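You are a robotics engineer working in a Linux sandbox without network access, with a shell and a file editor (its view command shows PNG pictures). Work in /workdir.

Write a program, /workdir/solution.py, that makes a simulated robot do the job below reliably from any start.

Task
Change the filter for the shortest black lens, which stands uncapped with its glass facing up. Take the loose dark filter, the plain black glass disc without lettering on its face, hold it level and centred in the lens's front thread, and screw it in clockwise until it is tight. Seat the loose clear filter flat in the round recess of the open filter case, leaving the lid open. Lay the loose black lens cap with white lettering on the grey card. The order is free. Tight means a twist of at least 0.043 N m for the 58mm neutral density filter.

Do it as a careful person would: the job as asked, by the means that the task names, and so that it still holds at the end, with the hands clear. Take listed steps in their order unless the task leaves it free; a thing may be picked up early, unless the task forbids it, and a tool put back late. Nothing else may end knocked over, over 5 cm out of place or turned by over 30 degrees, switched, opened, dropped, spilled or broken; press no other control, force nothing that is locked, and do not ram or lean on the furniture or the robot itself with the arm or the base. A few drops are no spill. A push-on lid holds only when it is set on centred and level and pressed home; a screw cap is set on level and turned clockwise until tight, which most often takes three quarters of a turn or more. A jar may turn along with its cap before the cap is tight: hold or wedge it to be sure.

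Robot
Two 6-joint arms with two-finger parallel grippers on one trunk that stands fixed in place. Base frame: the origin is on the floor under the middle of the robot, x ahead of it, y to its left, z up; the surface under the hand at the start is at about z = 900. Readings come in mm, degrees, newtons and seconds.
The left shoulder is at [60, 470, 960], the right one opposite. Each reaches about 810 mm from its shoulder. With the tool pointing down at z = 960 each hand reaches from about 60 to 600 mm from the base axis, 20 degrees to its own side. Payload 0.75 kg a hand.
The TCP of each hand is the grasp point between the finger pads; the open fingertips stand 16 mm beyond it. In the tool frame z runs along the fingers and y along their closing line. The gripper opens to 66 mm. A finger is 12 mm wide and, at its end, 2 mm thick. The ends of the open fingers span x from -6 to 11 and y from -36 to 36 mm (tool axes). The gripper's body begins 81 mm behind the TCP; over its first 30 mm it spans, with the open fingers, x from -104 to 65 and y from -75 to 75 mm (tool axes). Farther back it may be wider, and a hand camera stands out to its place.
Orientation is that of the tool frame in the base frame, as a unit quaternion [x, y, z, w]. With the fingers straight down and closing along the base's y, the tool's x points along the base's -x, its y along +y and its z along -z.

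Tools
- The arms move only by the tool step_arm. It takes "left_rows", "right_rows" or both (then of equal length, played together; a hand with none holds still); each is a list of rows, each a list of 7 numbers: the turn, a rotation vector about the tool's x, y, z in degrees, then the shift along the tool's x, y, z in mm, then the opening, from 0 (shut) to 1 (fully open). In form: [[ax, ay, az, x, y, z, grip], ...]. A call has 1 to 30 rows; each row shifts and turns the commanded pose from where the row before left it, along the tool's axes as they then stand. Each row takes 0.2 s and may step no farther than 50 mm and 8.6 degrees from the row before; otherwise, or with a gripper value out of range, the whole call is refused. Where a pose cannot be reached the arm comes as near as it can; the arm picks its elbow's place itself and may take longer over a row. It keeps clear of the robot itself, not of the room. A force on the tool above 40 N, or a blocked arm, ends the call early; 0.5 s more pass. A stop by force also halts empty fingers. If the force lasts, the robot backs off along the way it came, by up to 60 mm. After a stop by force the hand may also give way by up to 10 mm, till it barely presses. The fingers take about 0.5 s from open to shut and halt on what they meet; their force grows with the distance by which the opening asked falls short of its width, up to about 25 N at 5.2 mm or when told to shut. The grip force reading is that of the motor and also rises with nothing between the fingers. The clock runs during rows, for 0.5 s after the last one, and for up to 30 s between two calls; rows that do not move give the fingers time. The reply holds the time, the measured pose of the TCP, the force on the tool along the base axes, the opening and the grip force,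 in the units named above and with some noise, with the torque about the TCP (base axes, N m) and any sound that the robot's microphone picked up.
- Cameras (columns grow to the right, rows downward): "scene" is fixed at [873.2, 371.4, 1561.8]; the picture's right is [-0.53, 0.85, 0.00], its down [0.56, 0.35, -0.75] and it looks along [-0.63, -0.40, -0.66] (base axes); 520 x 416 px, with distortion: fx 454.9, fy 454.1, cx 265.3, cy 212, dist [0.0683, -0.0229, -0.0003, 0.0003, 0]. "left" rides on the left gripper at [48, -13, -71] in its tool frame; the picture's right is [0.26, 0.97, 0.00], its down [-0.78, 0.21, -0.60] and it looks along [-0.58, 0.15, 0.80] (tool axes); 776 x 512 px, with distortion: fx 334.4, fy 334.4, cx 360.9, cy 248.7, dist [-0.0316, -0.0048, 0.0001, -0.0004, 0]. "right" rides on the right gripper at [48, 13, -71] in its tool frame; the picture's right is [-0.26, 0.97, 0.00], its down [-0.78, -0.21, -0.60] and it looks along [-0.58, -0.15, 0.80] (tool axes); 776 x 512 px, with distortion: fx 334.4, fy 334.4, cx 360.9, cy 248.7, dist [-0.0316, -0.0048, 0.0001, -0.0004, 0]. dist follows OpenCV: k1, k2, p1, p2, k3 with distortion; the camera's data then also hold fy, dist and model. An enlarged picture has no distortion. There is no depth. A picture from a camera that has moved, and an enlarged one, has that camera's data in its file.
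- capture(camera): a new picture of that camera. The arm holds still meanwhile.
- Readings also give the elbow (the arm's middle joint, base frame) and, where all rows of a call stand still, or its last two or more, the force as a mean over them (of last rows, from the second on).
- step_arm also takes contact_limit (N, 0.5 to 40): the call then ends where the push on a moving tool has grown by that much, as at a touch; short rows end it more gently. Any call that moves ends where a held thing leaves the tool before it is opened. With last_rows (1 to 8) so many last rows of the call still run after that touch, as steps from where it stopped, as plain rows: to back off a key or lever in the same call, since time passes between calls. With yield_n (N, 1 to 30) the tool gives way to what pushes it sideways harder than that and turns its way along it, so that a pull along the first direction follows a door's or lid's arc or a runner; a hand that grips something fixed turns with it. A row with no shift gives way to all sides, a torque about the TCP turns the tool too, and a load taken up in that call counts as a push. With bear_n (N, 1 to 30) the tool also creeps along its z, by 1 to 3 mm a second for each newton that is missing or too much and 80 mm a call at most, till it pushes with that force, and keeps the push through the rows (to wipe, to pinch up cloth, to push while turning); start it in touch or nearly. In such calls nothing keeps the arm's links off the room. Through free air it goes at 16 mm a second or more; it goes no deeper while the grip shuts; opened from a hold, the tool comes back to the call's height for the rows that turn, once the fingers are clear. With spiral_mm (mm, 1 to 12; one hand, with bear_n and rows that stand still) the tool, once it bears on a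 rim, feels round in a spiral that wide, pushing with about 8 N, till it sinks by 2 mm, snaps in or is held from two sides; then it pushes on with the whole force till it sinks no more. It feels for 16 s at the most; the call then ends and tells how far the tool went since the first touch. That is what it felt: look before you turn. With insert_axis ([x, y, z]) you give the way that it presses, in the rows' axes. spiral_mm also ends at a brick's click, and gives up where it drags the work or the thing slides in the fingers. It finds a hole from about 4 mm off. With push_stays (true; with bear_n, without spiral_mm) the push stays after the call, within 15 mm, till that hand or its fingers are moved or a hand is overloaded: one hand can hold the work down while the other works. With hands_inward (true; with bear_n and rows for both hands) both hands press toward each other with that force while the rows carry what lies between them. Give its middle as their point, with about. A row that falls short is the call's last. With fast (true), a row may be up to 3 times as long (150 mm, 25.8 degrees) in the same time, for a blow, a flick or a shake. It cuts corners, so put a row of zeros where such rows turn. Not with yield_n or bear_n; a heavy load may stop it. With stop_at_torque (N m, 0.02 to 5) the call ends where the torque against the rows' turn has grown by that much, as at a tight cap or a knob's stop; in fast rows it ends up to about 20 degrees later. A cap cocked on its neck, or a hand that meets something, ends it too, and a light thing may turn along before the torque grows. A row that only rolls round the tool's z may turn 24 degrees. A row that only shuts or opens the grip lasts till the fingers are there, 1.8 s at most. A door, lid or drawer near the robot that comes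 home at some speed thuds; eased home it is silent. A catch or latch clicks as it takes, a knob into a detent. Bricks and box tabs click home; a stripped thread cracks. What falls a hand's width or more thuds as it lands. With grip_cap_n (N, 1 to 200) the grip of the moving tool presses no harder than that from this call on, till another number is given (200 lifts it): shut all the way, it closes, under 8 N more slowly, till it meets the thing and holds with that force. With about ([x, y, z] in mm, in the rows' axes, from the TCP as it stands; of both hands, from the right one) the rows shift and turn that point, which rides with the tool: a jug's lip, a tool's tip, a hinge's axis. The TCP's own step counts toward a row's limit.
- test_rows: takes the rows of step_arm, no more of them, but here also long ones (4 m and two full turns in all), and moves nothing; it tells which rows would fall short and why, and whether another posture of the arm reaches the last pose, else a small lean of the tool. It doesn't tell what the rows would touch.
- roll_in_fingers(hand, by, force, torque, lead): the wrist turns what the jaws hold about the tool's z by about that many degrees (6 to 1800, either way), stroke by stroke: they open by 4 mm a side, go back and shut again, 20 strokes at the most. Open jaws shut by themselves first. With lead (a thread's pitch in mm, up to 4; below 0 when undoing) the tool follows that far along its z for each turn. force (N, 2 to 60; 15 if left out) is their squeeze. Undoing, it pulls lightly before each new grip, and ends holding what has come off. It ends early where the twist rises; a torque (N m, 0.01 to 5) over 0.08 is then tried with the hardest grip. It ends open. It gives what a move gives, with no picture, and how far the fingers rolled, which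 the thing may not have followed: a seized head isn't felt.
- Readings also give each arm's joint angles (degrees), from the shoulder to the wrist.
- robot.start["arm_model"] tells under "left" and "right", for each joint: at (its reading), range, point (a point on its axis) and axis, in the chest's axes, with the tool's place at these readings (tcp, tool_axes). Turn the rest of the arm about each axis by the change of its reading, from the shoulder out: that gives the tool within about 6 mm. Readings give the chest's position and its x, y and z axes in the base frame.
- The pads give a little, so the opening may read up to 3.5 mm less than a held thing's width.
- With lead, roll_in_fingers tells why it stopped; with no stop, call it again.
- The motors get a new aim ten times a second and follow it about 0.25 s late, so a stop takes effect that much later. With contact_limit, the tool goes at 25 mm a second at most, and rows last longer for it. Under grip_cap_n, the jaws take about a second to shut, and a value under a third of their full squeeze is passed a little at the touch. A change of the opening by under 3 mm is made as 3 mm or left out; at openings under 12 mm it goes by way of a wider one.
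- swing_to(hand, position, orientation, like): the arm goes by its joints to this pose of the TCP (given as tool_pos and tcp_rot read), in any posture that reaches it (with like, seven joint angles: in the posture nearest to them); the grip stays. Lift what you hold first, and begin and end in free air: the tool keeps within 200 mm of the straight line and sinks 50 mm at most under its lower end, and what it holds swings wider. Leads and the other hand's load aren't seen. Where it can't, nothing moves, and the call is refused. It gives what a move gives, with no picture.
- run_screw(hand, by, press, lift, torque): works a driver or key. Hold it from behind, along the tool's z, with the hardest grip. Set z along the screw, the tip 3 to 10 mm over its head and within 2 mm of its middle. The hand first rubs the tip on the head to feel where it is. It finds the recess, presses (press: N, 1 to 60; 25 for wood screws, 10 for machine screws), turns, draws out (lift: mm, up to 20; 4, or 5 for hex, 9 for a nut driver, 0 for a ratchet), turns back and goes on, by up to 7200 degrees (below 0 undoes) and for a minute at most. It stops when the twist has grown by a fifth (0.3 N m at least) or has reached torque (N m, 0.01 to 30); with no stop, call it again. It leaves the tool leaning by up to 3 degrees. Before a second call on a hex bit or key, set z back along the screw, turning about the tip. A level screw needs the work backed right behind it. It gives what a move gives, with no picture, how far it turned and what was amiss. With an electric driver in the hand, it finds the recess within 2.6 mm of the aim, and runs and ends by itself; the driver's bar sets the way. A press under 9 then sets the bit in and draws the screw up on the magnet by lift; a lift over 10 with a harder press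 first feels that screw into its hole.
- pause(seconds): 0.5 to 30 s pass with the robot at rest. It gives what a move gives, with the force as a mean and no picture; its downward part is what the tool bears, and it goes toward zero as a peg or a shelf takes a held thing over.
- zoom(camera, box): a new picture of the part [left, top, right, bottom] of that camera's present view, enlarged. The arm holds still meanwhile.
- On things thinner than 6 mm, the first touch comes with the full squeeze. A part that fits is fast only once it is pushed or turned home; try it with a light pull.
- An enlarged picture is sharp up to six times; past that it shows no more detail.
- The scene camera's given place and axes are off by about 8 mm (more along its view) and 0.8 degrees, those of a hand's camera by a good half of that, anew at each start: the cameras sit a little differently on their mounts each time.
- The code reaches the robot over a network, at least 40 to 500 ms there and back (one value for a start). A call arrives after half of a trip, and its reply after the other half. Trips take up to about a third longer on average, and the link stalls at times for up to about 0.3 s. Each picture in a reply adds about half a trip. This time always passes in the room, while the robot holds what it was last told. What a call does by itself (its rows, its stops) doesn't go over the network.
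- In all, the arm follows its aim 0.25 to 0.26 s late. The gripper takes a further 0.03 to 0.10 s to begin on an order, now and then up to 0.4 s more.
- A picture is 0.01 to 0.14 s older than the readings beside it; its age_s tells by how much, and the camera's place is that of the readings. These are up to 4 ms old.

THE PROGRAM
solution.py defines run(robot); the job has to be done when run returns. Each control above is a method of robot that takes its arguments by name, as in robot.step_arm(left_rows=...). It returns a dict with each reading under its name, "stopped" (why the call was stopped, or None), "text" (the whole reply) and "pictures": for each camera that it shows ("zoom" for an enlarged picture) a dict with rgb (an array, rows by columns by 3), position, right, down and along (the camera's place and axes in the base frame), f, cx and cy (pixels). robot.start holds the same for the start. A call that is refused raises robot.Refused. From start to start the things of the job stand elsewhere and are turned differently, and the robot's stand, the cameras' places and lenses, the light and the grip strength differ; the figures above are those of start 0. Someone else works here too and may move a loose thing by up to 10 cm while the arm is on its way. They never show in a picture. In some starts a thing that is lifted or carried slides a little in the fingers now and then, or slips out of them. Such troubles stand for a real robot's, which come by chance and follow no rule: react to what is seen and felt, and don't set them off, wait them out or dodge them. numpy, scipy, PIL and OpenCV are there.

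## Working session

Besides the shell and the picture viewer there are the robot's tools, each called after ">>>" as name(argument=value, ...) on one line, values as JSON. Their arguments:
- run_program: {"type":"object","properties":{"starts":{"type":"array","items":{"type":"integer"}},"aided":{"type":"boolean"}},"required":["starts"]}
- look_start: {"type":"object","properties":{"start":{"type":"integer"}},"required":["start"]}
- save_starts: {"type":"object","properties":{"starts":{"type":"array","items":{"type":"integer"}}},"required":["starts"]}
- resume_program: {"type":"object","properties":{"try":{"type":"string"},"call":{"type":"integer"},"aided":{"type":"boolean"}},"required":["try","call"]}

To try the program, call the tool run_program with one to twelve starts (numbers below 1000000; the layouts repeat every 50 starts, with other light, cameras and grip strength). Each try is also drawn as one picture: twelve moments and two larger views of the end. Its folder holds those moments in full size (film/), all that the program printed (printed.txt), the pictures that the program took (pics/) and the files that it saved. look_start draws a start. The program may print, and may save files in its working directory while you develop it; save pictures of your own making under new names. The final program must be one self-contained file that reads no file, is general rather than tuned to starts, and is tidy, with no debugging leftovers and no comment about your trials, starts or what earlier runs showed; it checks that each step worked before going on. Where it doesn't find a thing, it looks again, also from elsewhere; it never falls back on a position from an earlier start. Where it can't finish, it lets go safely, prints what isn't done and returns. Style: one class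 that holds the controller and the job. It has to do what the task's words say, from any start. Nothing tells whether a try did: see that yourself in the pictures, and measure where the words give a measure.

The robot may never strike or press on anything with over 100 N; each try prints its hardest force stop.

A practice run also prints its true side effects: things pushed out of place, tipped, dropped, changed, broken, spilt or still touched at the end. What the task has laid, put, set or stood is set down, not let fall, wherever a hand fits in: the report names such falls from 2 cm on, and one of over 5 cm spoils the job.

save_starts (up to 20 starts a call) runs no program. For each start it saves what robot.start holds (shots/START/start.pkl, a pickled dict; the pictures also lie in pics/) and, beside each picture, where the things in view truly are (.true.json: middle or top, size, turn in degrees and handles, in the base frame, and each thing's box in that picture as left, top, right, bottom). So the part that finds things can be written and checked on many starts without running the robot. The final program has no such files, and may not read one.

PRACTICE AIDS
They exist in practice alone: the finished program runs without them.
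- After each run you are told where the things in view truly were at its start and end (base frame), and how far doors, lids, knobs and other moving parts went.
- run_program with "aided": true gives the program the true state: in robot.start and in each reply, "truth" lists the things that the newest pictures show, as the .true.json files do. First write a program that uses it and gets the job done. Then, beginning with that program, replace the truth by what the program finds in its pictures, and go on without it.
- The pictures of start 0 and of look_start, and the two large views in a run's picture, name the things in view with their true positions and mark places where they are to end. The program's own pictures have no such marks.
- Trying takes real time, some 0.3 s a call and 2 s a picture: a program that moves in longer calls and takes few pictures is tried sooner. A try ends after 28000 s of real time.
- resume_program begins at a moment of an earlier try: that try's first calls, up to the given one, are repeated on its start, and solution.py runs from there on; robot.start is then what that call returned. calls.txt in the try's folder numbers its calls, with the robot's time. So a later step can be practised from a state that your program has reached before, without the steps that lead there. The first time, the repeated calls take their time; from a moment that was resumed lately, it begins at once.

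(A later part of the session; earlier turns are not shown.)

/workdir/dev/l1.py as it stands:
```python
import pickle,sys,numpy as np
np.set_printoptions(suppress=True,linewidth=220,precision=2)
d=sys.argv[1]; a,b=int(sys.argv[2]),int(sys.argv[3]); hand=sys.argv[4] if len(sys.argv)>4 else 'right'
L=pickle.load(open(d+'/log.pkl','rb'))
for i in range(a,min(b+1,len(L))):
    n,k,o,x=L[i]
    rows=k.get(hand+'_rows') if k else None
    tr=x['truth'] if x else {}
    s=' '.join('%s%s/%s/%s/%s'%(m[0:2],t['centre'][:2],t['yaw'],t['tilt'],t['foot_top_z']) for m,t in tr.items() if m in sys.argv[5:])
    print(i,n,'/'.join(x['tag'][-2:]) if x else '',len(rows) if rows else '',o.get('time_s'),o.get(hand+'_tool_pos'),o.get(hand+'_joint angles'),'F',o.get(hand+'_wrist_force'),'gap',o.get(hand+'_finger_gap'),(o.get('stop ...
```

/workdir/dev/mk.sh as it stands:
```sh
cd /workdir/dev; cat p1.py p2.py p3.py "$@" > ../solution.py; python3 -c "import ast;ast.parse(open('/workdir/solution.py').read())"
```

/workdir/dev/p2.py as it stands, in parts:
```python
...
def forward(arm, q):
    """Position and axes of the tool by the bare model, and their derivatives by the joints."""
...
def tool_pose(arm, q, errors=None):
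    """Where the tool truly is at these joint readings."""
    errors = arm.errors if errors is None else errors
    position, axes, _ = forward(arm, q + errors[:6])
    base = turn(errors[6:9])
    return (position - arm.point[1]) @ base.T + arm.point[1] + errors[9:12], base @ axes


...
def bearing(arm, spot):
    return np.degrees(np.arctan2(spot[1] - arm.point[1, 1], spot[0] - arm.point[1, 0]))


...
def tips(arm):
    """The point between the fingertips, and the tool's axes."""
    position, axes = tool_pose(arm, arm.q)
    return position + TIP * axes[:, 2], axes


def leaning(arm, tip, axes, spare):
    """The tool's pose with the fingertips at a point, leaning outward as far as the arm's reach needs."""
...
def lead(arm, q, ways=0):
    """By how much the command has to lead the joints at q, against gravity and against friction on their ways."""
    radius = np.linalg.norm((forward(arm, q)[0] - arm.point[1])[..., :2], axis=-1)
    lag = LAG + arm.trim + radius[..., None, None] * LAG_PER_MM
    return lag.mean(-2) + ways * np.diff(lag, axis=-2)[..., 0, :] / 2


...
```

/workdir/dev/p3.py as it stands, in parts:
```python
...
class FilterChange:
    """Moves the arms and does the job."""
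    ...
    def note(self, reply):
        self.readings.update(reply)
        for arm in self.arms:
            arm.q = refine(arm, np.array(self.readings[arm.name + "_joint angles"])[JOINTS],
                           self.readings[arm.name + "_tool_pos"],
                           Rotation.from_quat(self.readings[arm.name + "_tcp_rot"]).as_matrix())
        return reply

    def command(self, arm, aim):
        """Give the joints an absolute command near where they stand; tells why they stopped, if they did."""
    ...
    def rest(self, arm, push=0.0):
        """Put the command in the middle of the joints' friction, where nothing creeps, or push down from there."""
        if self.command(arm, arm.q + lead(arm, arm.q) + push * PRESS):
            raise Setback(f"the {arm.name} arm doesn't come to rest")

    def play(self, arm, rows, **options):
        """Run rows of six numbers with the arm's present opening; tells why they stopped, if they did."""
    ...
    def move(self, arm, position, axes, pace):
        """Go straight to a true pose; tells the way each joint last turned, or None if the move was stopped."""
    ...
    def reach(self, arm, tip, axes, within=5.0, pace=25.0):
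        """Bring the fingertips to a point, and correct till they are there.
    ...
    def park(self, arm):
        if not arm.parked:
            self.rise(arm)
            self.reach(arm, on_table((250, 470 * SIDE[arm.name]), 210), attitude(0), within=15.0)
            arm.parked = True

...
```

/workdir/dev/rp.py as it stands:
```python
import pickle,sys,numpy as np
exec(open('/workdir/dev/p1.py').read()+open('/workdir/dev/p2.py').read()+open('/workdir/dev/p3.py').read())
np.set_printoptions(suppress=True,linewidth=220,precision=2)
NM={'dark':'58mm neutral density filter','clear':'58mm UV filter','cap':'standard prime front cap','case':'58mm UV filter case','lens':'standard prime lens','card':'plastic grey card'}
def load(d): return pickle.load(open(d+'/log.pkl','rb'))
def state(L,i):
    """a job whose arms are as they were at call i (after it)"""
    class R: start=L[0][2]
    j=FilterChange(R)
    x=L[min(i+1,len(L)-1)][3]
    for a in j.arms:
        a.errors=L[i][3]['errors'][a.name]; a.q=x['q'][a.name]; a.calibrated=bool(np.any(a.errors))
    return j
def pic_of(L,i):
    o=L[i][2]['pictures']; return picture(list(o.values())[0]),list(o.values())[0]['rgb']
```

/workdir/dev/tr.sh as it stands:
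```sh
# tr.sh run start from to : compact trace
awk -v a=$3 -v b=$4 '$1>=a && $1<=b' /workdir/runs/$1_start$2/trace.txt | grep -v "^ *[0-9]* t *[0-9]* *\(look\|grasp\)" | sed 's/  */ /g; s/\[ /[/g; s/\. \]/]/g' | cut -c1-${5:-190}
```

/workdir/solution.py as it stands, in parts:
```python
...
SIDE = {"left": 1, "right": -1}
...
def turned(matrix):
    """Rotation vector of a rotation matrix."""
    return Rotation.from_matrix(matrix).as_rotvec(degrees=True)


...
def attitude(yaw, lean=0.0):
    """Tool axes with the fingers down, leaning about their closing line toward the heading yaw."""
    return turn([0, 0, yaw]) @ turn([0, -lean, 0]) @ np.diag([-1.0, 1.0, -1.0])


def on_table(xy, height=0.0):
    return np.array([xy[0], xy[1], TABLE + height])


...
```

```bash
cd /workdir && sh dev/tr.sh 025 5 30 400 215; echo; sh dev/tr.sh 025 28 30 400 215
```

```text
 40 t 81 survey left [40] -> [-0. 0.3 -0.7 0.9 3. 1.8 0.3 -0.2 0. 0. 0. -1. 3.2 8.6 -1.2 0.8 -0.2 -0]
 78 t 163 survey right [38] -> [-0. -0.1 -0.4 -0. 1.8 2.2 0.2 0.2 -0. 0. -0. -3.5 -0.6 0.5 -3. -0.2 0.2 -0.2]
 81 t 169 locate right lens [3] -> [375.8 -20.6 900] 
 85 t 180 measure right lens [375.8 -20.6 900] [1] -> fit [375.34 -21.61 903.88] up [0.38 0.07] sh 0.95 lens[380, -20]/-90/0/908
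 91 t 194 locate right dark [6] -> [445.5 -120.5 900] 
 96 t 204 measure right dark [445.5 -120.5 900] [1] -> fit [445.53 -120.25 900.04] up [0.53 -0.61] sh 1.00 dark[450, -120]/-90/0/900
100 t 213 shut right [1] -> tip [446.1 -119.8 904.2] tilt [-0. 0.3] q5 -62 gap 58.9 Fz 1.0 tw 0.008
103 t 216 measure right dark [445.8 -120.4 925.6] [1] -> fit [446.44 -120.04 925.91] up [-0.11 -0.82] sh 0.94 dark[451, -120]/-90/1/925
103 t 216 check_hold right [1] -> foot [0.13 -0.08 3.92]
103 t 216 pick right dark 0 [18] -> 
113 t 238 measure right lens [375.3 -21.6 903.9] [1] -> fit [377.85 -19.83 903.88] up [0. 0.] sh 0.49 dark[379, -21]/26/1/979 lens[380, -20]/-90/0/908
113 t 238 measure right dark [374.8 -21.8 980.4] [0] -> fit [374.77 -21.92 980.47] up [-0.44 -0.88] sh 0.80 dark[379, -21]/26/1/979 lens[380, -20]/-90/0/908
113 t 238 check_hold right shape [0] -> foot [0.03 -0.06 3.89]
115 t 241 carry right [377.8 -19.8 971.9] [2] -> tip [377.7 -19.3 974.4] tilt [0.1 0.1] q5 -165 gap 58.9 Fz 7.5 tw 0.040
140 t 272 carry right [377.8 -19.8 968.1] [25] -> tip [378. -19.9 972.4] tilt [-0. 0.] q5 -165 gap 58.9 Fz 7.8 tw 0.011
141 t 274 release right [1] -> tip [378. -19.7 969.1] tilt [-0.1 -0.1] q5 -165 gap 65.9 Fz -4.7 tw 0.019 lens[381, -20]/-90/0/908 dark[381, -20]/26/0/963
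141 t 274 set_on_lens right [34] -> 
146 t 280 measure right lens [377.8 -19.8 903.9] [1] -> !! a thing isn't where it was expected dark[381, -20]/26/0/963 lens[381, -20]/-90/0/908
146 t 280 inspect_dark right [1] -> !! a thing isn't where it was expected 
146 t 280 screw_in_dark [68] -> !! a thing isn't where it was expected 
152 t 294 locate right lens [4] -> [380.3 -17.3 900] 
156 t 305 measure right lens [380.3 -17.3 903.9] [1] -> fit [377.18 -21.3 903.88] up [-0. 0.] sh 0.48 dark[381, -20]/26/0/963 lens[381, -20]/-90/0/908
156 t 305 measure right dark [377.2 -21.3 966.9] [0] -> fit [383.06 -18.7 971.54] up [2.09 0.89] sh 0.60 dark[381, -20]/26/0/963 lens[381, -20]/-90/0/908
156 t 305 inspect_dark right [1] -> 
168 t 326 shut right [1] -> !! the fingers didn't close on the disc tip [377. -21.1 971.9] tilt [0.1 0.2] q5 -165 gap 0.0 Fz 3.5 tw -0.006
168 t 326 stroke right 330 [12] -> !! the fingers didn't close on the disc 0.0
168 t 326 screw_in_dark [20] -> !! the fingers didn't close on the disc 
170 t 329 release right [1] -> tip [376.7 -21. 972.2] tilt [-0. 0.2] q5 -165 gap 65.9 Fz -3.1 tw 0.003
176 t 342 locate right lens [4] -> [382.3 -23.5 900] 
180 t 353 measure right lens [382.3 -23.5 903.9] [1] -> !! a thing isn't where it was expected dark[383, -26]/32/0/963 lens[383, -26]/-87/0/908
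180 t 353 inspect_dark right [1] -> !! a thing isn't where it was expected 
180 t 353 screw_in_dark [8] -> !! a thing isn't where it was expected 
186 t 367 locate right lens [4] -> [382.4 -23.2 900] 
190 t 378 measure right lens [382.4 -23.2 903.9] [1] -> !! a thing isn't where it was expected dark[383, -26]/32/0/963 lens[383, -26]/-87/0/908
190 t 378 inspect_dark right [1] -> !! a thing isn't where it was expected 
190 t 378 screw_in_dark [8] -> !! a thing isn't where it was expected 

 52 t 99 survey left [52] -> [-0. 0.4 -0.8 -1.3 2. -3.8 -0.1 0.2 0. 0. 0. -0.4 6.7 -1.2 -5.6 0.1 -0.8 0.2]
 90 t 178 survey right [38] -> [-0. 0. -0.1 1.9 -1.1 4.1 -0. -0. -0. 0. -0. -0.3 -3.3 1.5 7. -0.1 0.3 -0.2]
 93 t 183 locate right lens [3] -> [381.2 -214.9 900] 
 97 t 194 measure right lens [381.2 -214.9 900] [1] -> fit [380.81 -215.15 900.49] up [0.11 -0.06] sh 0.92 lens[380, -220]/-90/0/908
103 t 207 locate right dark [6] -> [452.1 -314.1 900] 
108 t 217 measure right dark [452.1 -314.1 900] [1] -> fit [452.26 -314.84 900.04] up [0.28 -0.42] sh 0.98 dark[450, -320]/-90/0/900
112 t 225 shut right [1] -> tip [452.9 -314.5 903.4] tilt [0. 0.1] q5 -79 gap 58.6 Fz 0.4 tw 0.024
115 t 228 measure right dark [452.6 -314.3 925.4] [1] -> fit [453.3 -314.09 925.94] up [0.18 -0.63] sh 0.91 dark[451, -320]/-90/0/925
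115 t 228 check_hold right [1] -> foot [0.11 -0.02 2.87]
115 t 228 pick right dark 0 [18] -> 
123 t 246 measure right lens [380.8 -215.1 900.5] [1] -> fit [381.1 -214.99 900.49] up [-0. -0.] sh 0.76 dark[379, -220]/12/1/977 lens[380, -220]/-90/0/908
123 t 246 measure right dark [380.1 -215.5 977.9] [0] -> fit [380.01 -215.54 977.6 ] up [-0.23 -0.08] sh 0.85 dark[379, -220]/12/1/977 lens[380, -220]/-90/0/908
123 t 246 check_hold right shape [0] -> foot [0.01 -0.06 3.15]
125 t 250 carry right [381.1 -215. 968.5] [2] -> tip [381. -214.7 972.7] tilt [-0.1 0.2] q5 -165 gap 58.6 Fz -2.9 tw -0.009
128 t 254 carry right [381.1 -215. 964.7] [3] -> tip [380.7 -214.8 967.5] tilt [-0.1 0.2] q5 -165 gap 58.6 Fz -3.9 tw 0.014
129 t 256 release right [1] -> tip [380.7 -214.5 967.9] tilt [-0.2 0.2] q5 -165 gap 65.9 Fz -4.9 tw 0.005 lens[380, -220]/-90/0/908 dark[380, -220]/12/0/963
129 t 256 set_on_lens right [10] -> 
134 t 260 measure right lens [381.1 -215. 900.5] [1] -> fit [380.59 -214.95 900.5 ] up [0. -0.] sh 0.55 dark[380, -220]/12/0/963 lens[380, -220]/-90/0/908
134 t 260 measure right dark [380.6 -214.9 963.5] [0] -> fit [380.53 -215.06 963.27] up [0.53 -0.31] sh 0.71 dark[380, -220]/12/0/963 lens[380, -220]/-90/0/908
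134 t 260 inspect_dark right [1] -> 0.2248 
137 t 268 shut right [1] -> tip [380.7 -214.7 966.9] tilt [-0.2 -0] q5 -165 gap 58.6 Fz 0.1 tw -0.027
139 t 276 roll right 330 11.5 [1] -> 329.5 False tip [380.4 -214.9 965.4] tilt [-0.3 -0.1] q5 164 gap 58.6 Fz 11.8 tw 0.010 lens[380, -220]/-91/0/908 dark[380, -220]/43/0/962
139 t 276 stroke right 330 [5] -> False 329.4903235388383
141 t 279 release right [1] -> tip [380.4 -214.4 965.9] tilt [-0.3 0] q5 164 gap 65.9 Fz -3.3 tw -0.025 lens[380, -220]/-91/0/908 dark[380, -220]/43/0/962
148 t 298 measure right lens [380.6 -214.9 900.5] [1] -> fit [380.87 -214.6 900.5 ] up [0. -0.] sh 0.60 dark[380, -220]/43/0/962 lens[380, -220]/-91/0/908
148 t 298 measure right dark [380.9 -214.6 963.5] [0] -> fit [380.79 -214.71 962.43] up [0.62 -0.27] sh 0.69 dark[380, -220]/43/0/962 lens[380, -220]/-91/0/908
148 t 298 inspect_dark right [1] -> 1.064 
151 t 305 shut right [1] -> tip [380.9 -214.2 966.2] tilt [0.1 -0] q5 -165 gap 58.9 Fz 0.7 tw 0.022
153 t 319 roll right 330 11.5 [1] -> 329.6 False tip [380.5 -214.7 964.9] tilt [-0.2 -0.2] q5 164 gap 58.9 Fz 5.0 tw 0.019 lens[379, -220]/-92/0/908 dark[379, -220]/73/0/961
153 t 319 stroke right 330 [5] -> False 659.1269793207634
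155 t 322 release right [1] -> tip [380.5 -214.4 965.1] tilt [-0.3 -0.1] q5 164 gap 65.9 Fz -3.7 tw -0.055 lens[379, -220]/-92/0/908 dark[379, -220]/73/0/962
162 t 341 measure right lens [380.9 -214.6 900.5] [1] -> fit [380.42 -214.25 900.5 ] up [0. -0.] sh 0.66 dark[379, -220]/73/0/962 lens[379, -220]/-92/0/908
162 t 341 measure right dark [380.4 -214.3 963.5] [0] -> fit [380.23 -214.41 961.47] up [1.24 -0.3 ] sh 0.73 dark[379, -220]/73/0/962 lens[379, -220]/-92/0/908
162 t 341 inspect_dark right [1] -> 2.033 
162 t 341 screw_in_dark [72] -> 
```

```bash
cd /workdir && python3 dev/l1.py runs/025_start5 81 87 right | cut -c1-220; python3 - <<'EOF'
exec(open('/workdir/dev/rp.py').read())
for d,idx in (('runs/025_start5',None),('runs/025_start28',None),('runs/023_start5',None),('runs/023_start2',None)):
    L=load(d); print(d)
    out=[]
    for i,(n,k,o,x) in enumerate(L):
        if n in('zoom','capture') and k['camera']=='right':
            j=state(L,i-1); a=j.arms[1]; a.q=x['q']['right']
            p,A,_=forward(a,a.q); pic=list(o['pictures'].values())[0]
            out.append((i,n[0],(np.array(pic['position'])-(p+A@a.eye)).round(1).tolist()))
    print(out[8:] if '025_start5' in d else [o for o in out if np.linalg.norm(o[2])>0.8]); 
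print(L[437][2].keys(), L[437][2]['text'][:300])
EOF
```

```text
81 capture locate/look  None None None F None gap None  
82 step_arm screw_in_dark 30 177.1 [377.3, -15.0, 1000.5] [55.2, 43.9, 0.0, 33.5, -0.2, 99.5, -163.3] F [4.3, 6.1, 6.4] gap 65.9  
83 step_arm screw_in_dark 3 178.7 [377.5, -14.5, 999.9] [55.2, 44.5, 0.0, 32.6, -0.1, 100.0, -165.1] F [-1.9, -1.8, 2.1] gap 65.9  
84 swing_to screw_in_dark  179.9 [377.1, -14.8, 1001.5] [55.2, 44.4, 0.0, 32.3, -0.1, 100.3, -165.1] F [-10.5, -15.9, -8.9] gap 65.9  
85 zoom screw_in_dark/measure  None None None F None gap None  
86 step_arm pick/locate 5 182.5 [376.1, -16.5, 1020.7] [55.2, 35.4, 0.0, 45.5, -0.2, 89.2, -165.1] F [19.0, 27.7, 10.0] gap 65.9  
87 swing_to pick/locate  183.7 [375.8, -16.7, 1019.6] [55.2, 35.3, 0.0, 45.9, -0.2, 88.9, -165.1] F [9.1, 13.0, 4.7] gap 65.9  
runs/025_start5
[(62, 'c', [-0.7, 0.7, 0.3]), (63, 'z', [-0.7, 0.6, 0.3]), (66, 'c', [-0.7, -0.1, -0.2]), (67, 'z', [-0.7, -0.1, 0.1]), (70, 'c', [0.1, -0.5, 0.1]), (71, 'z', [0.1, -0.6, 0.1]), (74, 'c', [-2.5, -0.5, -0.2]), (75, 'z', [-2.6, -0.5, -0.2]), (78, 'c', [-0.4, -0.1, 0.2]), (81, 'c', [-1.5, 0.5, -0.0]), (85, 'z', [-1.2, -1.4, -3.3]), (91, 'c', [-1.0, 0.4, -0.2]), (96, 'z', [-2.2, 0.1, -0.1]), (103, 'z', [-2.2, 0.2, -0.1]), (113, 'z', [-1.8, -2.2, -0.1]), (146, 'z', [-1.8, -2.2, -0.0]), (152, 'c', [-1.4, 0.3, -0.6]), (156, 'z', [-1.9, -2.0, -0.1]), (176, 'c', [-1.2, 0.3, -0.3]), (180, 'z', [-1.6, -2.2, -0.1]), (186, 'c', [-1.5, 0.4, 0.2]), (190, 'z', [-1.6, -1.8, -0.8])]
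runs/025_start28
[(65, 'c', [-1.8, 0.9, 0.0]), (66, 'z', [-1.8, 0.9, 0.1]), (70, 'c', [-1.3, -1.2, -0.3]), (71, 'z', [-1.3, -1.2, -0.2]), (86, 'c', [-1.2, 1.3, 0.1]), (87, 'z', [-1.3, 1.4, 0.2]), (97, 'z', [-2.0, -0.4, 0.1]), (108, 'z', [-1.3, 1.3, 0.1]), (115, 'z', [-1.1, 1.1, -0.2]), (123, 'z', [-2.0, -0.3, 0.1]), (134, 'z', [-2.0, -0.1, 0.1]), (148, 'z', [-2.4, -0.4, 0.2]), (162, 'z', [-2.2, -0.5, -0.2])]
runs/023_start5
[(46, 'z', [-0.8, 0.4, -0.3]), (47, 'c', [-0.8, 0.3, -0.4]), (48, 'z', [-0.8, 0.3, -0.5]), (52, 'c', [-2.5, -1.4, -0.4]), (53, 'z', [-2.5, -1.4, -0.5]), (57, 'c', [-0.2, -1.7, -0.1]), (58, 'z', [-0.2, -1.8, -0.2]), (61, 'c', [-0.7, 0.4, 0.3]), (62, 'z', [-0.7, 0.4, 0.3]), (73, 'c', [-2.6, -0.5, 0.0]), (74, 'z', [-2.6, -0.5, 0.0]), (75, 'c', [-2.6, -0.5, 0.1]), (85, 'c', [-1.4, 0.4, -0.4]), (88, 'c', [-1.3, 0.3, -0.0]), (93, 'z', [-1.6, 0.4, -0.0]), (100, 'z', [-1.6, 0.1, 0.2]), (217, 'c', [-1.3, 0.4, -0.2]), (224, 'z', [-1.9, -2.0, -0.2]), (230, 'c', [-0.8, 0.5, 0.1]), (233, 'c', [-1.2, 0.6, 0.0]), (238, 'z', [-1.9, 0.0, -0.1]), (249, 'z', [-1.9, 0.2, -0.2]), (256, 'z', [-1.6, -2.3, -0.1]), (273, 'z', [-1.5, -2.1, -0.0]), (279, 'c', [-1.3, 0.3, -0.1]), (288, 'z', [-1.2, -2.3, -0.2]), (294, 'c', [-1.3, 0.4, 0.0]), (302, 'z', [-1.6, -1.9, -0.4]), (308, 'c', [-1.2, 0.6, -0.1]), (316, 'z', [-1.6, -2.3, 0.3])]
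runs/023_start2
[(53, 'c', [-2.8, 0.4, -0.1]), (54, 'z', [-2.8, 0.3, 0.0]), (58, 'c', [-0.6, -1.9, -0.4]), (59, 'z', [-0.5, -2.1, -0.5]), (62, 'c', [0.0, 1.0, 0.3]), (63, 'z', [0.0, 1.0, 0.4]), (70, 'c', [-0.1, -0.8, -0.2]), (71, 'z', [-0.1, -0.8, -0.2]), (74, 'c', [-1.6, 1.5, 0.1]), (75, 'z', [-1.6, 1.5, 0.2]), (76, 'c', [-1.6, 1.5, 0.2]), (87, 'c', [-0.4, 0.8, -0.1]), (90, 'c', [-0.4, 1.0, 0.0]), (95, 'z', [-0.3, 1.0, 0.1]), (107, 'z', [-0.1, 1.1, -0.4]), (165, 'c', [-2.1, 1.5, -0.0]), (169, 'c', [-1.5, -1.5, -0.4]), (204, 'c', [-0.1, 0.8, -0.0]), (207, 'c', [-2.0, 1.2, 0.1]), (211, 'c', [-1.7, -1.4, -0.1]), (245, 'c', [-0.1, 0.8, -0.0]), (248, 'c', [-1.7, 1.3, -0.3]), (252, 'c', [-1.5, -1.5, -0.2]), (315, 'c', [-0.5, 1.1, -0.1]), (321, 'z', [-2.4, -0.8, 0.1]), (335, 'z', [-1.5, 1.3, -0.0]), (358, 'z', [-1.4, 1.4, 0.2]), (365, 'z', [-2.5, -0.9, -0.0]), (391, 'z', [-2.5, -0.7, 0.1]), (397, 'c', [-0.4, 0.7, 0.1]), (403, 'z', [-2.3, -0.7, -0.1]), (409, 'c', [-0.4, 0.9, 0.1]), (423, 'z', [-2.4, -0.7, -0.1]), (429, 'c', [-0.5, 0.9, -0.2]), (432, 'c', [-1.3, 1.3, -0.1]), (437, 'z', [-2.4, -0.9, 0.1]), (460, 'z', [-2.2, -0.9, 0.1]), (499, 'z', [-2.3, -0.9, -0.0]), (519, 'z', [-2.5, -0.8, -0.0])]
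dict_keys(['stopped', 'text', '1.85 times; it has an f, cx and cy of its own', 'truth', 'pictures']) 1.85 times; it has an f, cx and cy of its own
```

```bash
cd /workdir && cat > dev/f6.py <<'EOF'
exec(open('/workdir/dev/rp.py').read())
for d in ('runs/025_start5','runs/025_start28','runs/023_start5','runs/023_start2','runs/023_start0'):
    L=load(d)
    for h in SIDE:
        M=[];Y=[];G=[]; last=L[0][2]
        for i,(n,k,o,x) in enumerate(L):
            if h+'_tool_pos' in o: last=o
            if (n in('zoom','capture') and k['camera']==h) or i==0:
                pic=o['pictures'][h if n!='zoom' else 'zoom']; A=Rotation.from_quat(last[h+'_tcp_rot']).as_matrix()
                M.append(np.hstack([A,np.eye(3)])); Y.append(np.array(pic['position'])-last[h+'_tool_pos'])
                if n!='zoom': G.append(turned(A.T@np.array([pic['right'],pic['down'],pic['along']]).T))
        M=np.array(M);Y=np.array(Y)
        f=least_squares(lambda x:np.append((M@x-Y).ravel(),[0.02*x[5]]),np.zeros(6),loss='soft_l1',f_scale=.2); r=M@f.x-Y
        print(d,h,len(Y),'e,b',f.x,'rms',r.std(0),'start res',r[0],'G',np.mean(G,0),np.std(G,0))
    print(L[0][2]['chest position'], L[0][2]['chest axes'])
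print({k:v for k,v in pic.items() if k!='rgb'})
EOF
python3 dev/f6.py
```

```text
runs/025_start5 left 18 e,b [ 48.21 -12.74 -69.02  -1.16  -1.21   2.84] rms [0.14 0.15 0.41] start res [0.08 0.03 0.18] G [-31.18 -24.    72.44] [0.05 0.06 0.05]
runs/025_start5 right 31 e,b [ 48.05  12.7  -70.15  -1.33  -0.94   1.58] rms [0.18 0.17 0.6 ] start res [-0.23 -0.23 -0.1 ] G [-25.71 -33.37 100.78] [0.06 0.07 0.05]
[-0.0, -0.0, 960.0] [[1.0, 0.0, 0.0], [0.0, 1.0, 0.0], [0.0, 0.0, 1.0]]
runs/025_start28 left 22 e,b [ 48.06 -12.84 -70.81  -1.18  -0.22   0.63] rms [0.07 0.12 0.17] start res [ 0.17 -0.22  0.07] G [-31.24 -23.98  72.4 ] [0.08 0.09 0.06]
runs/025_start28 right 27 e,b [ 48.04  12.73 -70.58  -1.12   0.02   0.95] rms [0.16 0.15 0.19] start res [-0.06 -0.11 -0.01] G [-25.78 -33.37 100.76] [0.11 0.08 0.05]
[0.0, -0.3, 960.1] [[1.0, 0.0, 0.0], [0.0, 1.0, 0.0], [0.0, 0.0, 1.0]]
runs/023_start5 left 31 e,b [ 48.01 -12.81 -70.76  -1.18  -1.2    0.93] rms [0.15 0.13 0.21] start res [ 0.26 -0.04  0.01] G [-31.19 -23.98  72.42] [0.06 0.05 0.05]
runs/023_start5 right 36 e,b [ 48.1   12.76 -70.54  -1.28  -0.94   1.19] rms [0.16 0.15 0.21] start res [-0.23 -0.17 -0.11] G [-25.72 -33.43 100.8 ] [0.08 0.05 0.04]
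[-0.0, -0.0, 960.0] [[1.0, 0.0, 0.0], [0.0, 1.0, 0.0], [0.0, 0.0, 1.0]]
runs/023_start2 left 47 e,b [ 47.98 -12.7  -71.07  -1.37  -0.39   0.46] rms [0.13 0.17 0.18] start res [ 0.16 -0.01  0.49] G [-31.17 -23.96  72.46] [0.06 0.07 0.04]
runs/023_start2 right 55 e,b [ 48.04  12.73 -69.85  -1.23  -0.15   1.68] rms [0.17 0.22 0.16] start res [ 0.13 -0.06 -0.08] G [-25.71 -33.35 100.83] [0.06 0.06 0.06]
[0.0, -0.1, 960.1] [[1.0, -0.0002, 0.0], [0.0002, 1.0, 0.0], [0.0, 0.0, 1.0]]
runs/023_start0 left 26 e,b [ 47.99 -12.8  -70.96  -1.53  -0.56   0.8 ] rms [0.16 0.11 0.22] start res [ 0.02 -0.12 -0.01] G [-31.18 -23.98  72.5 ] [0.04 0.06 0.05]
runs/023_start0 right 47 e,b [ 48.09  12.77 -71.41  -1.44  -0.3    0.3 ] rms [0.16 0.14 0.15] start res [-0.08 -0.05 -0.09] G [-25.68 -33.39 100.82] [0.06 0.05 0.07]
[-0.0, -0.1, 960.1] [[1.0, -0.0002, 0.0], [0.0002, 1.0, 0.0], [0.0, 0.0, 1.0]]
{'position': array([ 429.8,  -98.3, 1065.9]), 'right': array([ 0.32, -0.94,  0.08]), 'down': array([-0.79, -0.22,  0.58]), 'along': array([-0.53, -0.25, -0.81]), 'f': 685.5, 'cx': 389.5, 'cy': 393.0, 'age_s': 0.032}
```

```bash
cd /workdir && cat > dev/l2.py <<'EOF'
exec(open('/workdir/dev/rp.py').read())
d=sys.argv[1]; a0,b0=int(sys.argv[2]),int(sys.argv[3]); h=sys.argv[4] if len(sys.argv)>4 else 'right'
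L=load(d)
for i in range(a0,b0+1):
    n,k,o,x=L[i]
    if h+'_tool_pos' not in o: print(i,n); continue
    j=state(L,i); a=j.arms[h=='right']; nx=L[min(i+1,len(L)-1)][3]; aim=nx['aim'][h]; q0=x['q'][h]
    t,A=tips(a); S=forward(a,a.q)[2]
    # joint leads implied by the force reading
    W=np.append(o[h+'_wrist_force'],np.array(o[h+'_moment'])*1000); tau=-(np.vstack([S[:3]*57.3,S[3:]]).T@W)/1000
    print(i,n[:2],'%.1f'%o['time_s'],'tip',t.round(1),'dq',(a.q-q0)[1:5].round(2),'aim-q',None if aim is None else (aim-a.q)[1:5].round(2),'tau',tau[1:5].round(2),'trim',nx['trim'][h][:,1:3].ravel().round(2),o.get('stopped') or '')
EOF
python3 dev/l2.py runs/025_start5 82 87; python3 dev/l2.py runs/025_start5 110 145
```

```text
82 st 177.1 tip [374.8 -19.3 984.6] dq [  9.37 -12.71  -0.17   2.62] aim-q [-0.15 -1.09  0.01  0.46] tau [2.94 2.64 0.12 1.25] trim [-0.09 -0.09  0.05 -0.1 ] 
83 st 178.7 tip [374.9 -18.8 984. ] dq [ 0.54 -0.89  0.13  0.55] aim-q [-0.69 -0.19 -0.12 -0.09] tau [ 0.89 -0.08 -0.13 -0.87] trim [-0.09 -0.02  0.05 -0.06] 
84 sw 179.9 tip [374.5 -19.1 985.6] dq [-0.03 -0.26 -0.    0.3 ] aim-q [-1.62 -0.13 -0.   -0.27] tau [-3.82 -4.86  0.21 -3.57] trim [-0.09 -0.02  0.05 -0.06] 
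85 zoom
86 st 182.5 tip [ 374.7  -19.2 1004.4] dq [ -9.06  13.17  -0.09 -11.09] aim-q [-2.93  0.01  0.09 -0.12] tau [ 3.13  7.96 -0.12  6.6 ] trim [-0.11 -0.02  0.04 -0.08] 
87 sw 183.7 tip [ 374.5  -19.4 1003.3] dq [-0.13  0.43  0.   -0.27] aim-q [-10.21  12.    -0.17   4.49] tau [ 1.34  3.63 -0.04  2.97] trim [-0.11 -0.02  0.04 -0.08] 
110 sw 234.8 tip [375.8 -19.4 983.4] dq [ 0.01  0.42 -0.02 -0.42] aim-q [-3.53  0.52 -0.29  0.36] tau [3.02 5.91 0.01 5.47] trim [-0.1   0.1  -0.03 -0.09] 
111 st 236.3 tip [375.  -21.8 986. ] dq [-0.49  0.39 -0.19  0.33] aim-q [-3.05  0.14 -0.1   0.03] tau [ 2.94  7.34 -0.19  7.47] trim [-0.13  0.09 -0.04 -0.12] 
112 sw 237.5 tip [374.7 -22.  984.4] dq [-0.16  0.63 -0.02 -0.37] aim-q [-1.55 -0.99 -0.03  0.32] tau [ 1.87  3.58 -0.04  3.18] trim [-0.13  0.09 -0.04 -0.12] 
113 zoom
114 st 240.2 tip [377.8 -19.7 977.1] dq [ 2.8  -3.84 -0.04  1.92] aim-q [-0.09 -1.24  0.03  0.54] tau [-2.62 -4.76  0.07 -4.58] trim [-0.1   0.1   0.02 -0.11] 
115 sw 241.4 tip [377.7 -19.3 974.4] dq [ 0.16  0.24  0.04 -0.23] aim-q [-1.84 -0.59 -0.07  0.2 ] tau [ 3.04  5.37 -0.12  5.01] trim [-0.1   0.1   0.02 -0.11] 
116 sw 242.6 tip [378.4 -20.2 971.2] dq [-0.04  0.7   0.06 -0.38] aim-q [-3.2   0.38 -0.06 -0.5 ] tau [3.73 7.48 0.08 7.29] trim [-0.14  0.1   0.   -0.11] 
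117 sw 243.8 tip [378.3 -20.  972.1] dq [-0.3   0.37  0.01 -0.31] aim-q [-2.94  0.01 -0.08 -0.2 ] tau [-0.58  2.27 -0.02  3.43] trim [-0.14  0.11  0.   -0.1 ] 
118 sw 245.0 tip [378.8 -19.6 969.9] dq [ 0.03  0.39 -0.   -0.43] aim-q [-1.74 -0.74 -0.04  0.41] tau [ 3.57  6.09 -0.14  5.45] trim [-0.14  0.11  0.   -0.1 ] 
119 sw 246.1 tip [377.9 -20.3 969.9] dq [-0.08  0.14 -0.01  0.2 ] aim-q [-1.63 -1.29 -0.08  0.49] tau [-4.8  -4.68  0.   -2.7 ] trim [-0.16  0.05 -0.02 -0.13] 
120 sw 247.3 tip [377.7 -19.5 972.9] dq [ 0.12 -0.8  -0.11  0.41] aim-q [-0.51 -0.55  0.03  0.09] tau [-4.03 -6.86  0.1  -6.22] trim [-0.15  0.08  0.   -0.12] 
121 sw 248.5 tip [377.6 -19.3 969.7] dq [ 0.16  0.33  0.   -0.23] aim-q [-3.18 -0.04  0.12 -0.12] tau [-0.25  3.47 -0.22  4.79] trim [-0.25  0.07 -0.04 -0.14] 
122 sw 249.7 tip [377.6 -19.7 979.6] dq [-0.13 -1.71  0.07  1.21] aim-q [-1.69  1.71 -0.   -1.34] tau [-1.1   1.13  0.11  2.33] trim [-0.02  0.22  0.06 -0.07] 
123 st 251.7 tip [377.7 -20.2 975.5] dq [-0.63  1.99 -0.17 -1.3 ] aim-q [-1.06 -0.28  0.17 -0.04] tau [ 1.81  1.89 -0.12  1.09] trim [ 0.05  0.23  0.13 -0.04] 
124 sw 252.9 tip [378.4 -19.2 975. ] dq [ 0.16 -0.21  0.1  -0.16] aim-q [ 0.08 -0.77  0.18  0.48] tau [3.16 2.55 0.01 1.05] trim [ 0.09  0.3   0.23 -0.01] 
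125 sw 254.0 tip [377.8 -20.2 969.5] dq [ 0.57  0.01 -0.04  0.33] aim-q [-0.38 -0.71  0.24  0.21] tau [-2.29 -4.61  0.12 -4.45] trim [ 0.05  0.25  0.15 -0.03] 
126 sw 255.2 tip [378.1 -20.  971.6] dq [-0.   -0.41  0.38  0.2 ] aim-q [-2.95 -0.36 -0.1  -0.2 ] tau [-4.3  -2.62  0.14 -0.32] trim [ 0.03  0.26  0.14 -0.03] 
127 sw 256.4 tip [378.5 -20.5 972.5] dq [-0.11  0.03 -0.13  0.02] aim-q [-1.45 -0.27  0.14 -0.06] tau [-4.64 -5.64 -0.15 -4.14] trim [ 0.03  0.26  0.14 -0.03] 
128 sw 257.6 tip [377.7 -20.5 973.2] dq [ 0.   -0.14 -0.21  0.2 ] aim-q [-2.86  0.47  0.   -0.63] tau [-4.7  -3.91 -0.08 -1.79] trim [ 0.08  0.26  0.16 -0.03] 
129 sw 258.8 tip [377.4 -20.1 973.7] dq [ 0.   -0.11  0.07  0.05] aim-q [-2.82  0.58  0.09 -0.75] tau [0.29 2.18 0.02 2.59] trim [ 0.14  0.27  0.18 -0.01] 
130 sw 260.0 tip [377.9 -20.  972.3] dq [-0.03  0.33  0.04 -0.34] aim-q [-2.72  0.27 -0.01 -0.48] tau [0.89 3.85 0.13 4.47] trim [ 0.15  0.27  0.19 -0.  ] 
131 sw 261.2 tip [377.9 -19.6 970.8] dq [-0.04  0.37  0.04 -0.34] aim-q [-1.43 -0.59 -0.02  0.19] tau [-0.72  0.11  0.03  0.71] trim [ 0.15  0.27  0.19 -0.  ] 
132 sw 262.3 tip [377.6 -20.  971. ] dq [-0.01 -0.02  0.05  0.15] aim-q [-1.45 -0.81 -0.1   0.2 ] tau [-3.24 -3.97 -0.06 -2.87] trim [ 0.14  0.24  0.18 -0.02] 
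133 sw 263.5 tip [377.7 -20.  974.9] dq [-0.04 -0.7  -0.02  0.45] aim-q [-1.42 -0.14 -0.16 -0.25] tau [-4.42 -5.89  0.   -4.66] trim [0.19 0.29 0.22 0.01] 
134 sw 264.7 tip [378.5 -19.5 969.5] dq [ 0.1   0.88 -0.11 -0.83] aim-q [-0.26 -0.26 -0.08  0.05] tau [ 3.43  2.82 -0.11  1.2 ] trim [ 0.14  0.28  0.12 -0.01] 
135 sw 265.9 tip [377.9 -19.9 970.7] dq [-0.04 -0.16 -0.04  0.3 ] aim-q [-2.69 -0.82  0.04  0.27] tau [-4.42 -3.03 -0.08 -0.78] trim [ 0.1   0.26  0.1  -0.03] 
136 sw 267.1 tip [378.5 -19.7 968.7] dq [ 0.05  0.31 -0.01 -0.35] aim-q [-1.58 -1.15  0.05  0.64] tau [ 3.15  6.04 -0.13  5.68] trim [ 0.04  0.21  0.05 -0.04] 
137 sw 268.3 tip [377.9 -20.5 974.3] dq [-0.11 -0.88 -0.03  0.87] aim-q [-2.72 -0.31  0.1  -0.13] tau [-4.68 -3.57 -0.19 -1.34] trim [ 0.13  0.24  0.09 -0.03] 
138 sw 269.5 tip [378.  -19.8 967.8] dq [ 0.09  1.1   0.11 -0.92] aim-q [-1.65 -1.43 -0.01  0.75] tau [2.2  2.69 0.21 1.89] trim [ 0.07  0.2  -0.06 -0.11] 
139 st 271.3 tip [377.7 -20.2 973.2] dq [-0.07 -0.91  0.01  0.76] aim-q [-1.58 -0.51 -0.02 -0.  ] tau [-4.08 -5.14 -0.07 -3.85] trim [ 0.09  0.21 -0.03 -0.11] 
140 sw 272.4 tip [378.  -19.9 972.4] dq [ 0.09 -0.02 -0.   -0.09] aim-q [-1.7  -0.28  0.01  0.03] tau [ 3.29  5.29 -0.    4.64] trim [ 0.09  0.21 -0.03 -0.11] 
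141 st 274.4 tip [378.  -19.7 969.1] dq [-0.04  0.72 -0.01 -0.54] aim-q [-11.73  13.67   0.   -11.38] tau [-2.21 -1.42  0.24 -0.21] trim [ 0.09  0.21 -0.03 -0.11] 
142 st 276.4 tip [378.  -19.4 984.5] dq [ -8.86  13.48   0.05 -11.06] aim-q [-2.87  0.19 -0.05 -0.31] tau [2.73 7.79 0.03 6.69] trim [ 0.06  0.22 -0.05 -0.09] 
143 sw 277.5 tip [378.2 -19.3 983.4] dq [-0.13  0.44 -0.03 -0.43] aim-q [  5.42 -12.26  -0.04   9.79] tau [ 2.18  5.64 -0.1   4.64] trim [ 0.06  0.22 -0.05 -0.09] 
144 st 279.3 tip [378.2 -19.6 986.9] dq [  6.39 -12.51  -0.09  10.21] aim-q [-0.97  0.25  0.05 -0.41] tau [-3.97 -7.08  0.02 -6.31] trim [ 0.04  0.26 -0.08 -0.07] 
145 sw 280.5 tip [377.9 -19.6 987.5] dq [ 0.1  -0.31  0.05  0.27] aim-q [-1.76  0.05 -0.05 -0.33] tau [-3.91 -5.53  0.   -4.36] trim [ 0.04  0.26 -0.08 -0.07] 
```

```bash
cd /workdir && cat dev/x1.py; cat > dev/x2.py <<'EOF'


import pickle
np.set_printoptions(suppress=True,linewidth=200,precision=2)
def resumed(robot,d,call):
    L=pickle.load(open('/workdir/dev/state_%s.pkl'%d,'rb'))
    class R: start=L['start']
    j=FilterChange(R); j.robot=robot
    for a in j.arms: a.errors=L['errors'][a.name]; a.calibrated=True; a.trim=L['trim'][a.name]; a.aim=L['aim'][a.name]
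    j.arms[0].parked=True
    j.note(robot.start); return j
EOF
head -5 runs/025_start5/calls.txt | cut -c1-200; sed -n 112,114p runs/025_start5/calls.txt | cut -c1-200; ls runs/024_start0
```

```text
import pickle
np.set_printoptions(suppress=True,linewidth=200,precision=2)
def run(robot):
    j=FilterChange(robot); rng=np.random.default_rng(1); out=[]
    arm=j.arms[1]; j.park(j.arms[0])
    def lag(q):
        r=distance(arm,forward(arm,q)[0])
        return np.array([[-.13,-0.05-0.005*r,-1.0,-.15,-.3,-.3],[.13,1.0-0.0026*r,.1,.15,.3,.3]])
    def cmd(aim,var):
        p,A,_=forward(arm,aim); arm.aim=aim
        j.note(robot.swing_to(hand=arm.name,position=p.tolist(),orientation=Rotation.from_matrix(A).as_quat().tolist(),like=j.readings['right_joint angles'] if var=='S' else np.insert(aim,2,0.0).tolist()))
    for spot,vs in (((400,-250),'T'),((372,-40),'ST')):
        axes=attitude(bearing(arm,spot))
        j.reach(arm,on_table(spot,110),attitude(bearing(arm,spot),8)); 
        pos,axes=leaning(arm,on_table(spot,90),axes,9)
        j.move(arm,pos,axes,10); j.rest(arm)
        for var in vs:
            E=[];R=[]
            for k in range(14):
                t=pos+rng.uniform(-1,1,3)*[1,1,2]
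                goal=joints_for(arm,t,axes); q0=arm.q.copy(); l=lag(goal)
                way=np.sign(goal-q0)*(np.abs(goal-q0)>STILL); lead=goal+l.mean(0)+way*np.ptp(l,axis=0)/2
                cmd(lead,var); q1=arm.q.copy(); p,A=tool_pose(arm,arm.q); E.append(np.append(p+TIP*A[:,2]-t-TIP*axes[:,2],turned(A@axes.T)))
                if k%2: cmd(arm.q+l.mean(0),var); R.append(tool_pose(arm,arm.q)[0]-p)
                out.append((spot,var,q0,goal,lead,q1,arm.q.copy()))
            E=np.array(E)
            print(spot,var,arm.q[2].round(),'rms',np.sqrt((E**2).mean(0)),'mean',E.mean(0)[:3],'rest',np.sqrt((np.array(R)**2).mean(0)))
    pickle.dump(out,open('x1.pkl','wb'))
1 1.7 s swing_to
2 7.9 s step_arm
3 9.1 s swing_to
4 10.3 s swing_to
5 12.2 s step_arm
112 237.5 s swing_to
113 238.0 s zoom
114 240.2 s step_arm
calls.txt
film
film.png
pics
printed.txt
solution.py
x1.pkl
```

```bash
cd /workdir && cat > dev/x2.py <<'EOF'


import pickle
np.set_printoptions(suppress=True,linewidth=200,precision=2)
def run(robot):
    j=FilterChange(robot); arm=j.arms[1]; j.park(j.arms[0]); out=[]
    spot=(378,-22); axes=attitude(bearing(arm,spot))
    j.reach(arm,on_table(spot,110),attitude(bearing(arm,spot),8))
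    pos,axes=leaning(arm,on_table(spot,68),axes,3)
    def show(tag):
        r=j.readings; S=forward(arm,arm.q)[2]; W=np.append(r['right_wrist_force'],np.array(r['right_moment'])*1000); tau=-(np.vstack([S[:3]*57.3,S[3:]]).T@W)/1000
        print(tag,r['time_s'],(tool_pose(arm,arm.q)[0]-pos).round(1),arm.q[[1,2,4]],tau[[1,2,4]].round(1))
    j.move(arm,pos,axes,10); show('move')
    for k in range(3): j.note(robot.pause(seconds=0.5)); show('pause')
    for rep in range(3):
        j.rest(arm); show('rest')
        for k in range(4): j.note(robot.pause(seconds=0.5)); show('pause')
    for k in range(6): j.play(arm,np.zeros((2,6))); show('zero')
    for k in range(8): j.play(arm,[[0,0,0,0,0,0.5],[0]*6]); show('down')
    for k in range(8): j.play(arm,[[0,0,0,0,0,-0.5],[0]*6]); show('up')
    aim=arm.q+lead(arm,arm.q)
    for k in range(6): j.command(arm,aim); show('same')
EOF
sh dev/mk.sh x2.py
```

```text
(no output)
```

>>> run_program(starts=[28], aided=true)

```text
start 28: the program ran to its end; ended at 76 s after 53 calls; force stops 0; side effects: none; picture: runs/026_start28/film.png
truly, at the start (base frame, mm): standard prime lens middle [380.0, -220.0, 936.0], turned -90.0 degrees; 58mm UV filter middle [408.0, 0.0, 903.0], turned -63.0 degrees; 58mm UV filter case top [414.0, 268.0, 903.0], turned 66.0 degrees; standard prime front cap middle [272.0, -339.0, 904.0], turned 66.0 degrees; plastic grey card middle [615.0, -93.0, 901.0], turned 161.0 degrees; standard lens focus ring middle [380.0, -220.0, 949.0], turned to 0.0 degrees (shut 0.0, open 110.0); standard prime rear cap middle [380.0, -220.0, 907.0], turned -90.0 degrees; 58mm neutral density filter middle [450.0, -320.0, 903.0], turned -90.0 degrees; 58mm UV filter case middle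 [414.0, 268.0, 904.0], turned 66.0 degrees; 58mm UV filter case lid middle [486.0, 236.0, 905.0], turned to 175.0 degrees (shut 0.0, open 175.0); 58mm neutral density filter case lid middle [650.0, -327.0, 922.0], turned to -0.0 degrees (shut 0.0, open 175.0); 58mm neutral density filter case middle [652.0, -326.0, 913.0], turned -71.0 degrees
truly, at the end (base frame, mm): standard prime lens middle [380.0, -220.0, 936.0], turned -90.0 degrees; 58mm UV filter middle [408.0, 0.0, 903.0], turned -63.0 degrees; 58mm UV filter case top [414.0, 268.0, 903.0], turned 66.0 degrees; standard prime front cap middle [272.0, -339.0, 904.0], turned 66.0 degrees; plastic grey card middle [615.0, -93.0, 901.0], turned 161.0 degrees; standard lens focus ring middle [380.0, -220.0, 949.0], turned to 0.0 degrees (shut 0.0, open 110.0); standard prime rear cap middle [380.0, -220.0, 907.0], turned -90.0 degrees; 58mm UV filter case lid middle [486.0, 236.0, 905.0], turned to 175.0 degrees (shut 0.0, open 175.0); 58mm UV filter case middle [414.0, 268.0, 904.0], turned 66.0 degrees; 58mm neutral density filter middle [450.0, -320.0, 903.0], turned -90.0 degrees; 58mm polarizing filter case lid middle [757.0, -62.0, 926.0], turned to -0.0 degrees (shut 0.0, open 175.0); 58mm polarizer ring middle [757.0, -63.0, 923.0], turned to 0.0 degrees (shut 0.0, open 360.0); 58mm polarizing filter middle [757.0, -63.0, 919.0], turned -28.0 degrees; 58mm polarizing filter case middle [757.0, -62.0, 917.0], turned -53.0 degrees; 58mm neutral density filter case lid middle [650.0, -327.0, 922.0], turned to -0.0 degrees (shut 0.0, open 175.0); 58mm neutral density filter case middle [652.0, -326.0, 913.0], turned -71.0 degrees
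truly, parts that move: standard lens focus ring turns from 0 (shut) to 110 (open) degrees: 0 at the start, 0 to 0 on the way, 0 at the end; 58mm UV filter case lid turns from 0 (shut) to 175 (open) degrees: 175 at the start, 175 to 175 on the way, 175 at the end; 58mm neutral density filter case lid turns from 0 (shut) to 175 (open) degrees: -0 at the start, -0 to -0 on the way, -0 at the end; 58mm polarizing filter case lid turns from 0 (shut) to 175 (open) degrees: -0 at the start, -0 to -0 on the way, -0 at the end; 58mm polarizer ring turns from 0 (shut) to 360 (open) degrees: 0 at the start, 0 to 0 on the way, 0 at the end
1]
pause 27.2 [-0.6  0.2  0.4] [44.71 35.24 99.86] [1.2 2.2 1.8]
pause 28.6 [-0.6  0.2  0.4] [44.71 35.24 99.86] [0.8 1.9 1.6]
rest 29.6 [-0.6  0.2  0.4] [44.69 35.27 99.84] [1.4 2.  1.5]
pause 31.0 [-0.6  0.2  0.4] [44.69 35.27 99.84] [0.7 1.4 1.2]
pause 32.3 [-0.5  0.2  0.4] [44.7  35.26 99.83] [1.2 1.8 1.3]
pause 33.6 [-0.5  0.1  0.5] [44.66 35.31 99.79] [0.8 1.4 1.1]
pause 34.9 [-0.5  0.1  0.5] [44.66 35.31 99.79] [-0.   0.7  0.9]
rest 36.0 [-0.5  0.1  0.5] [44.66 35.31 99.79] [0.4 1.  1. ]
pause 37.3 [-0.5  0.2  0.6] [44.63 35.34 99.76] [0.8 1.2 0.8]
pause 38.6 [-0.5  0.2  0.6] [44.63 35.34 99.76] [-0.   0.7  0.8]
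pause 40.1 [-0.5  0.2  0.7] [44.63 35.34 99.77] [0.2 0.7 0.6]
pause 41.4 [-0.5  0.2  0.7] [44.62 35.35 99.75] [0.6 1.  0.8]
zero 42.6 [-0.4  0.2  0.8] [44.62 35.34 99.75] [-0.2  0.5  0.7]
zero 43.9 [-0.4  0.2  0.8] [44.62 35.34 99.75] [0.5 0.8 0.6]
zero 45.1 [-0.4  0.2  0.9] [44.61 35.33 99.75] [-0.   0.4  0.5]
zero 46.3 [-0.4  0.2  0.9] [44.59 35.36 99.73] [-0.1  0.4  0.5]
zero 47.6 [-0.4  0.2  0.9] [44.59 35.36 99.73] [-0.1  0.4  0.5]
zero 48.8 [-0.7  0.1  1.1] [44.56 35.38 99.77] [-0.   0.4  0.4]
down 50.0 [-0.7  0.2  1.1] [44.56 35.37 99.76] [0.  0.4 0.4]
down 51.3 [-0.7  0.2  1.2] [44.56 35.37 99.76] [-0.4  0.3  0.6]
down 52.5 [-0.7  0.2  1.2] [44.56 35.37 99.76] [0.3 0.5 0.4]
down 54.0 [-0.6 -0.  -1.9] [44.51 36.06 99.27] [3.1 5.  4. ]
down 55.3 [-0.7 -0.  -2. ] [44.48 36.12 99.24] [3.2 4.8 3.7]
down 56.6 [-0.7 -0.1 -2.1] [44.47 36.17 99.22] [2.3 4.  3.2]
down 57.8 [-0.6  0.1 -2.1] [44.47 36.17 99.16] [1.5 2.6 2. ]
down 59.0 [-0.3  0.4 -2.6] [44.46 36.28 98.95] [3.4 4.8 3.4]
up 60.3 [-0.7  0.1 -3. ] [44.4  36.46 98.94] [2.9 5.  4. ]
up 61.6 [-0.7  0.1 -2.8] [44.42 36.4  98.98] [-4.  -5.  -3.2]
up 62.9 [-0.7  0.4 -2.6] [44.42 36.36 98.96] [-3.7 -4.4 -2.8]
up 64.1 [-0.2  0.5 -0.4] [44.46 35.86 99.24] [-3.9 -5.1 -3.4]
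up 65.4 [-0.1  0.6 -0.1] [44.45 35.82 99.23] [-3.4 -4.5 -3.2]
up 66.6 [-0.1  0.5  0.1] [44.43 35.81 99.23] [-0.3  0.3  0.7]
up 67.8 [-0.5  0.3  0.2] [44.43 35.79 99.37] [-2.6 -3.  -1.7]
up 69.0 [-0.5  0.3  0.5] [44.43 35.74 99.42] [-2.4 -2.5 -1.3]
same 70.1 [-0.5  0.3  0.7] [44.42 35.73 99.42] [-2.2 -2.3 -1.2]
same 71.2 [-0.6  0.3  0.7] [44.44 35.68 99.47] [-1.8 -1.9 -1. ]
same 72.2 [-0.6  0.4  0.9] [44.43 35.66 99.46] [-1.4 -1.6 -0.9]
same 73.3 [-0.6  0.4  1. ] [44.42 35.66 99.47] [-1.5 -1.4 -0.7]
same 74.3 [-0.6  0.4  1.2] [44.4  35.66 99.46] [-1.1 -1.1 -0.6]
same 75.4 [-0.7  0.4  1.4] [44.38 35.66 99.47] [-1.  -1.2 -0.7]
```

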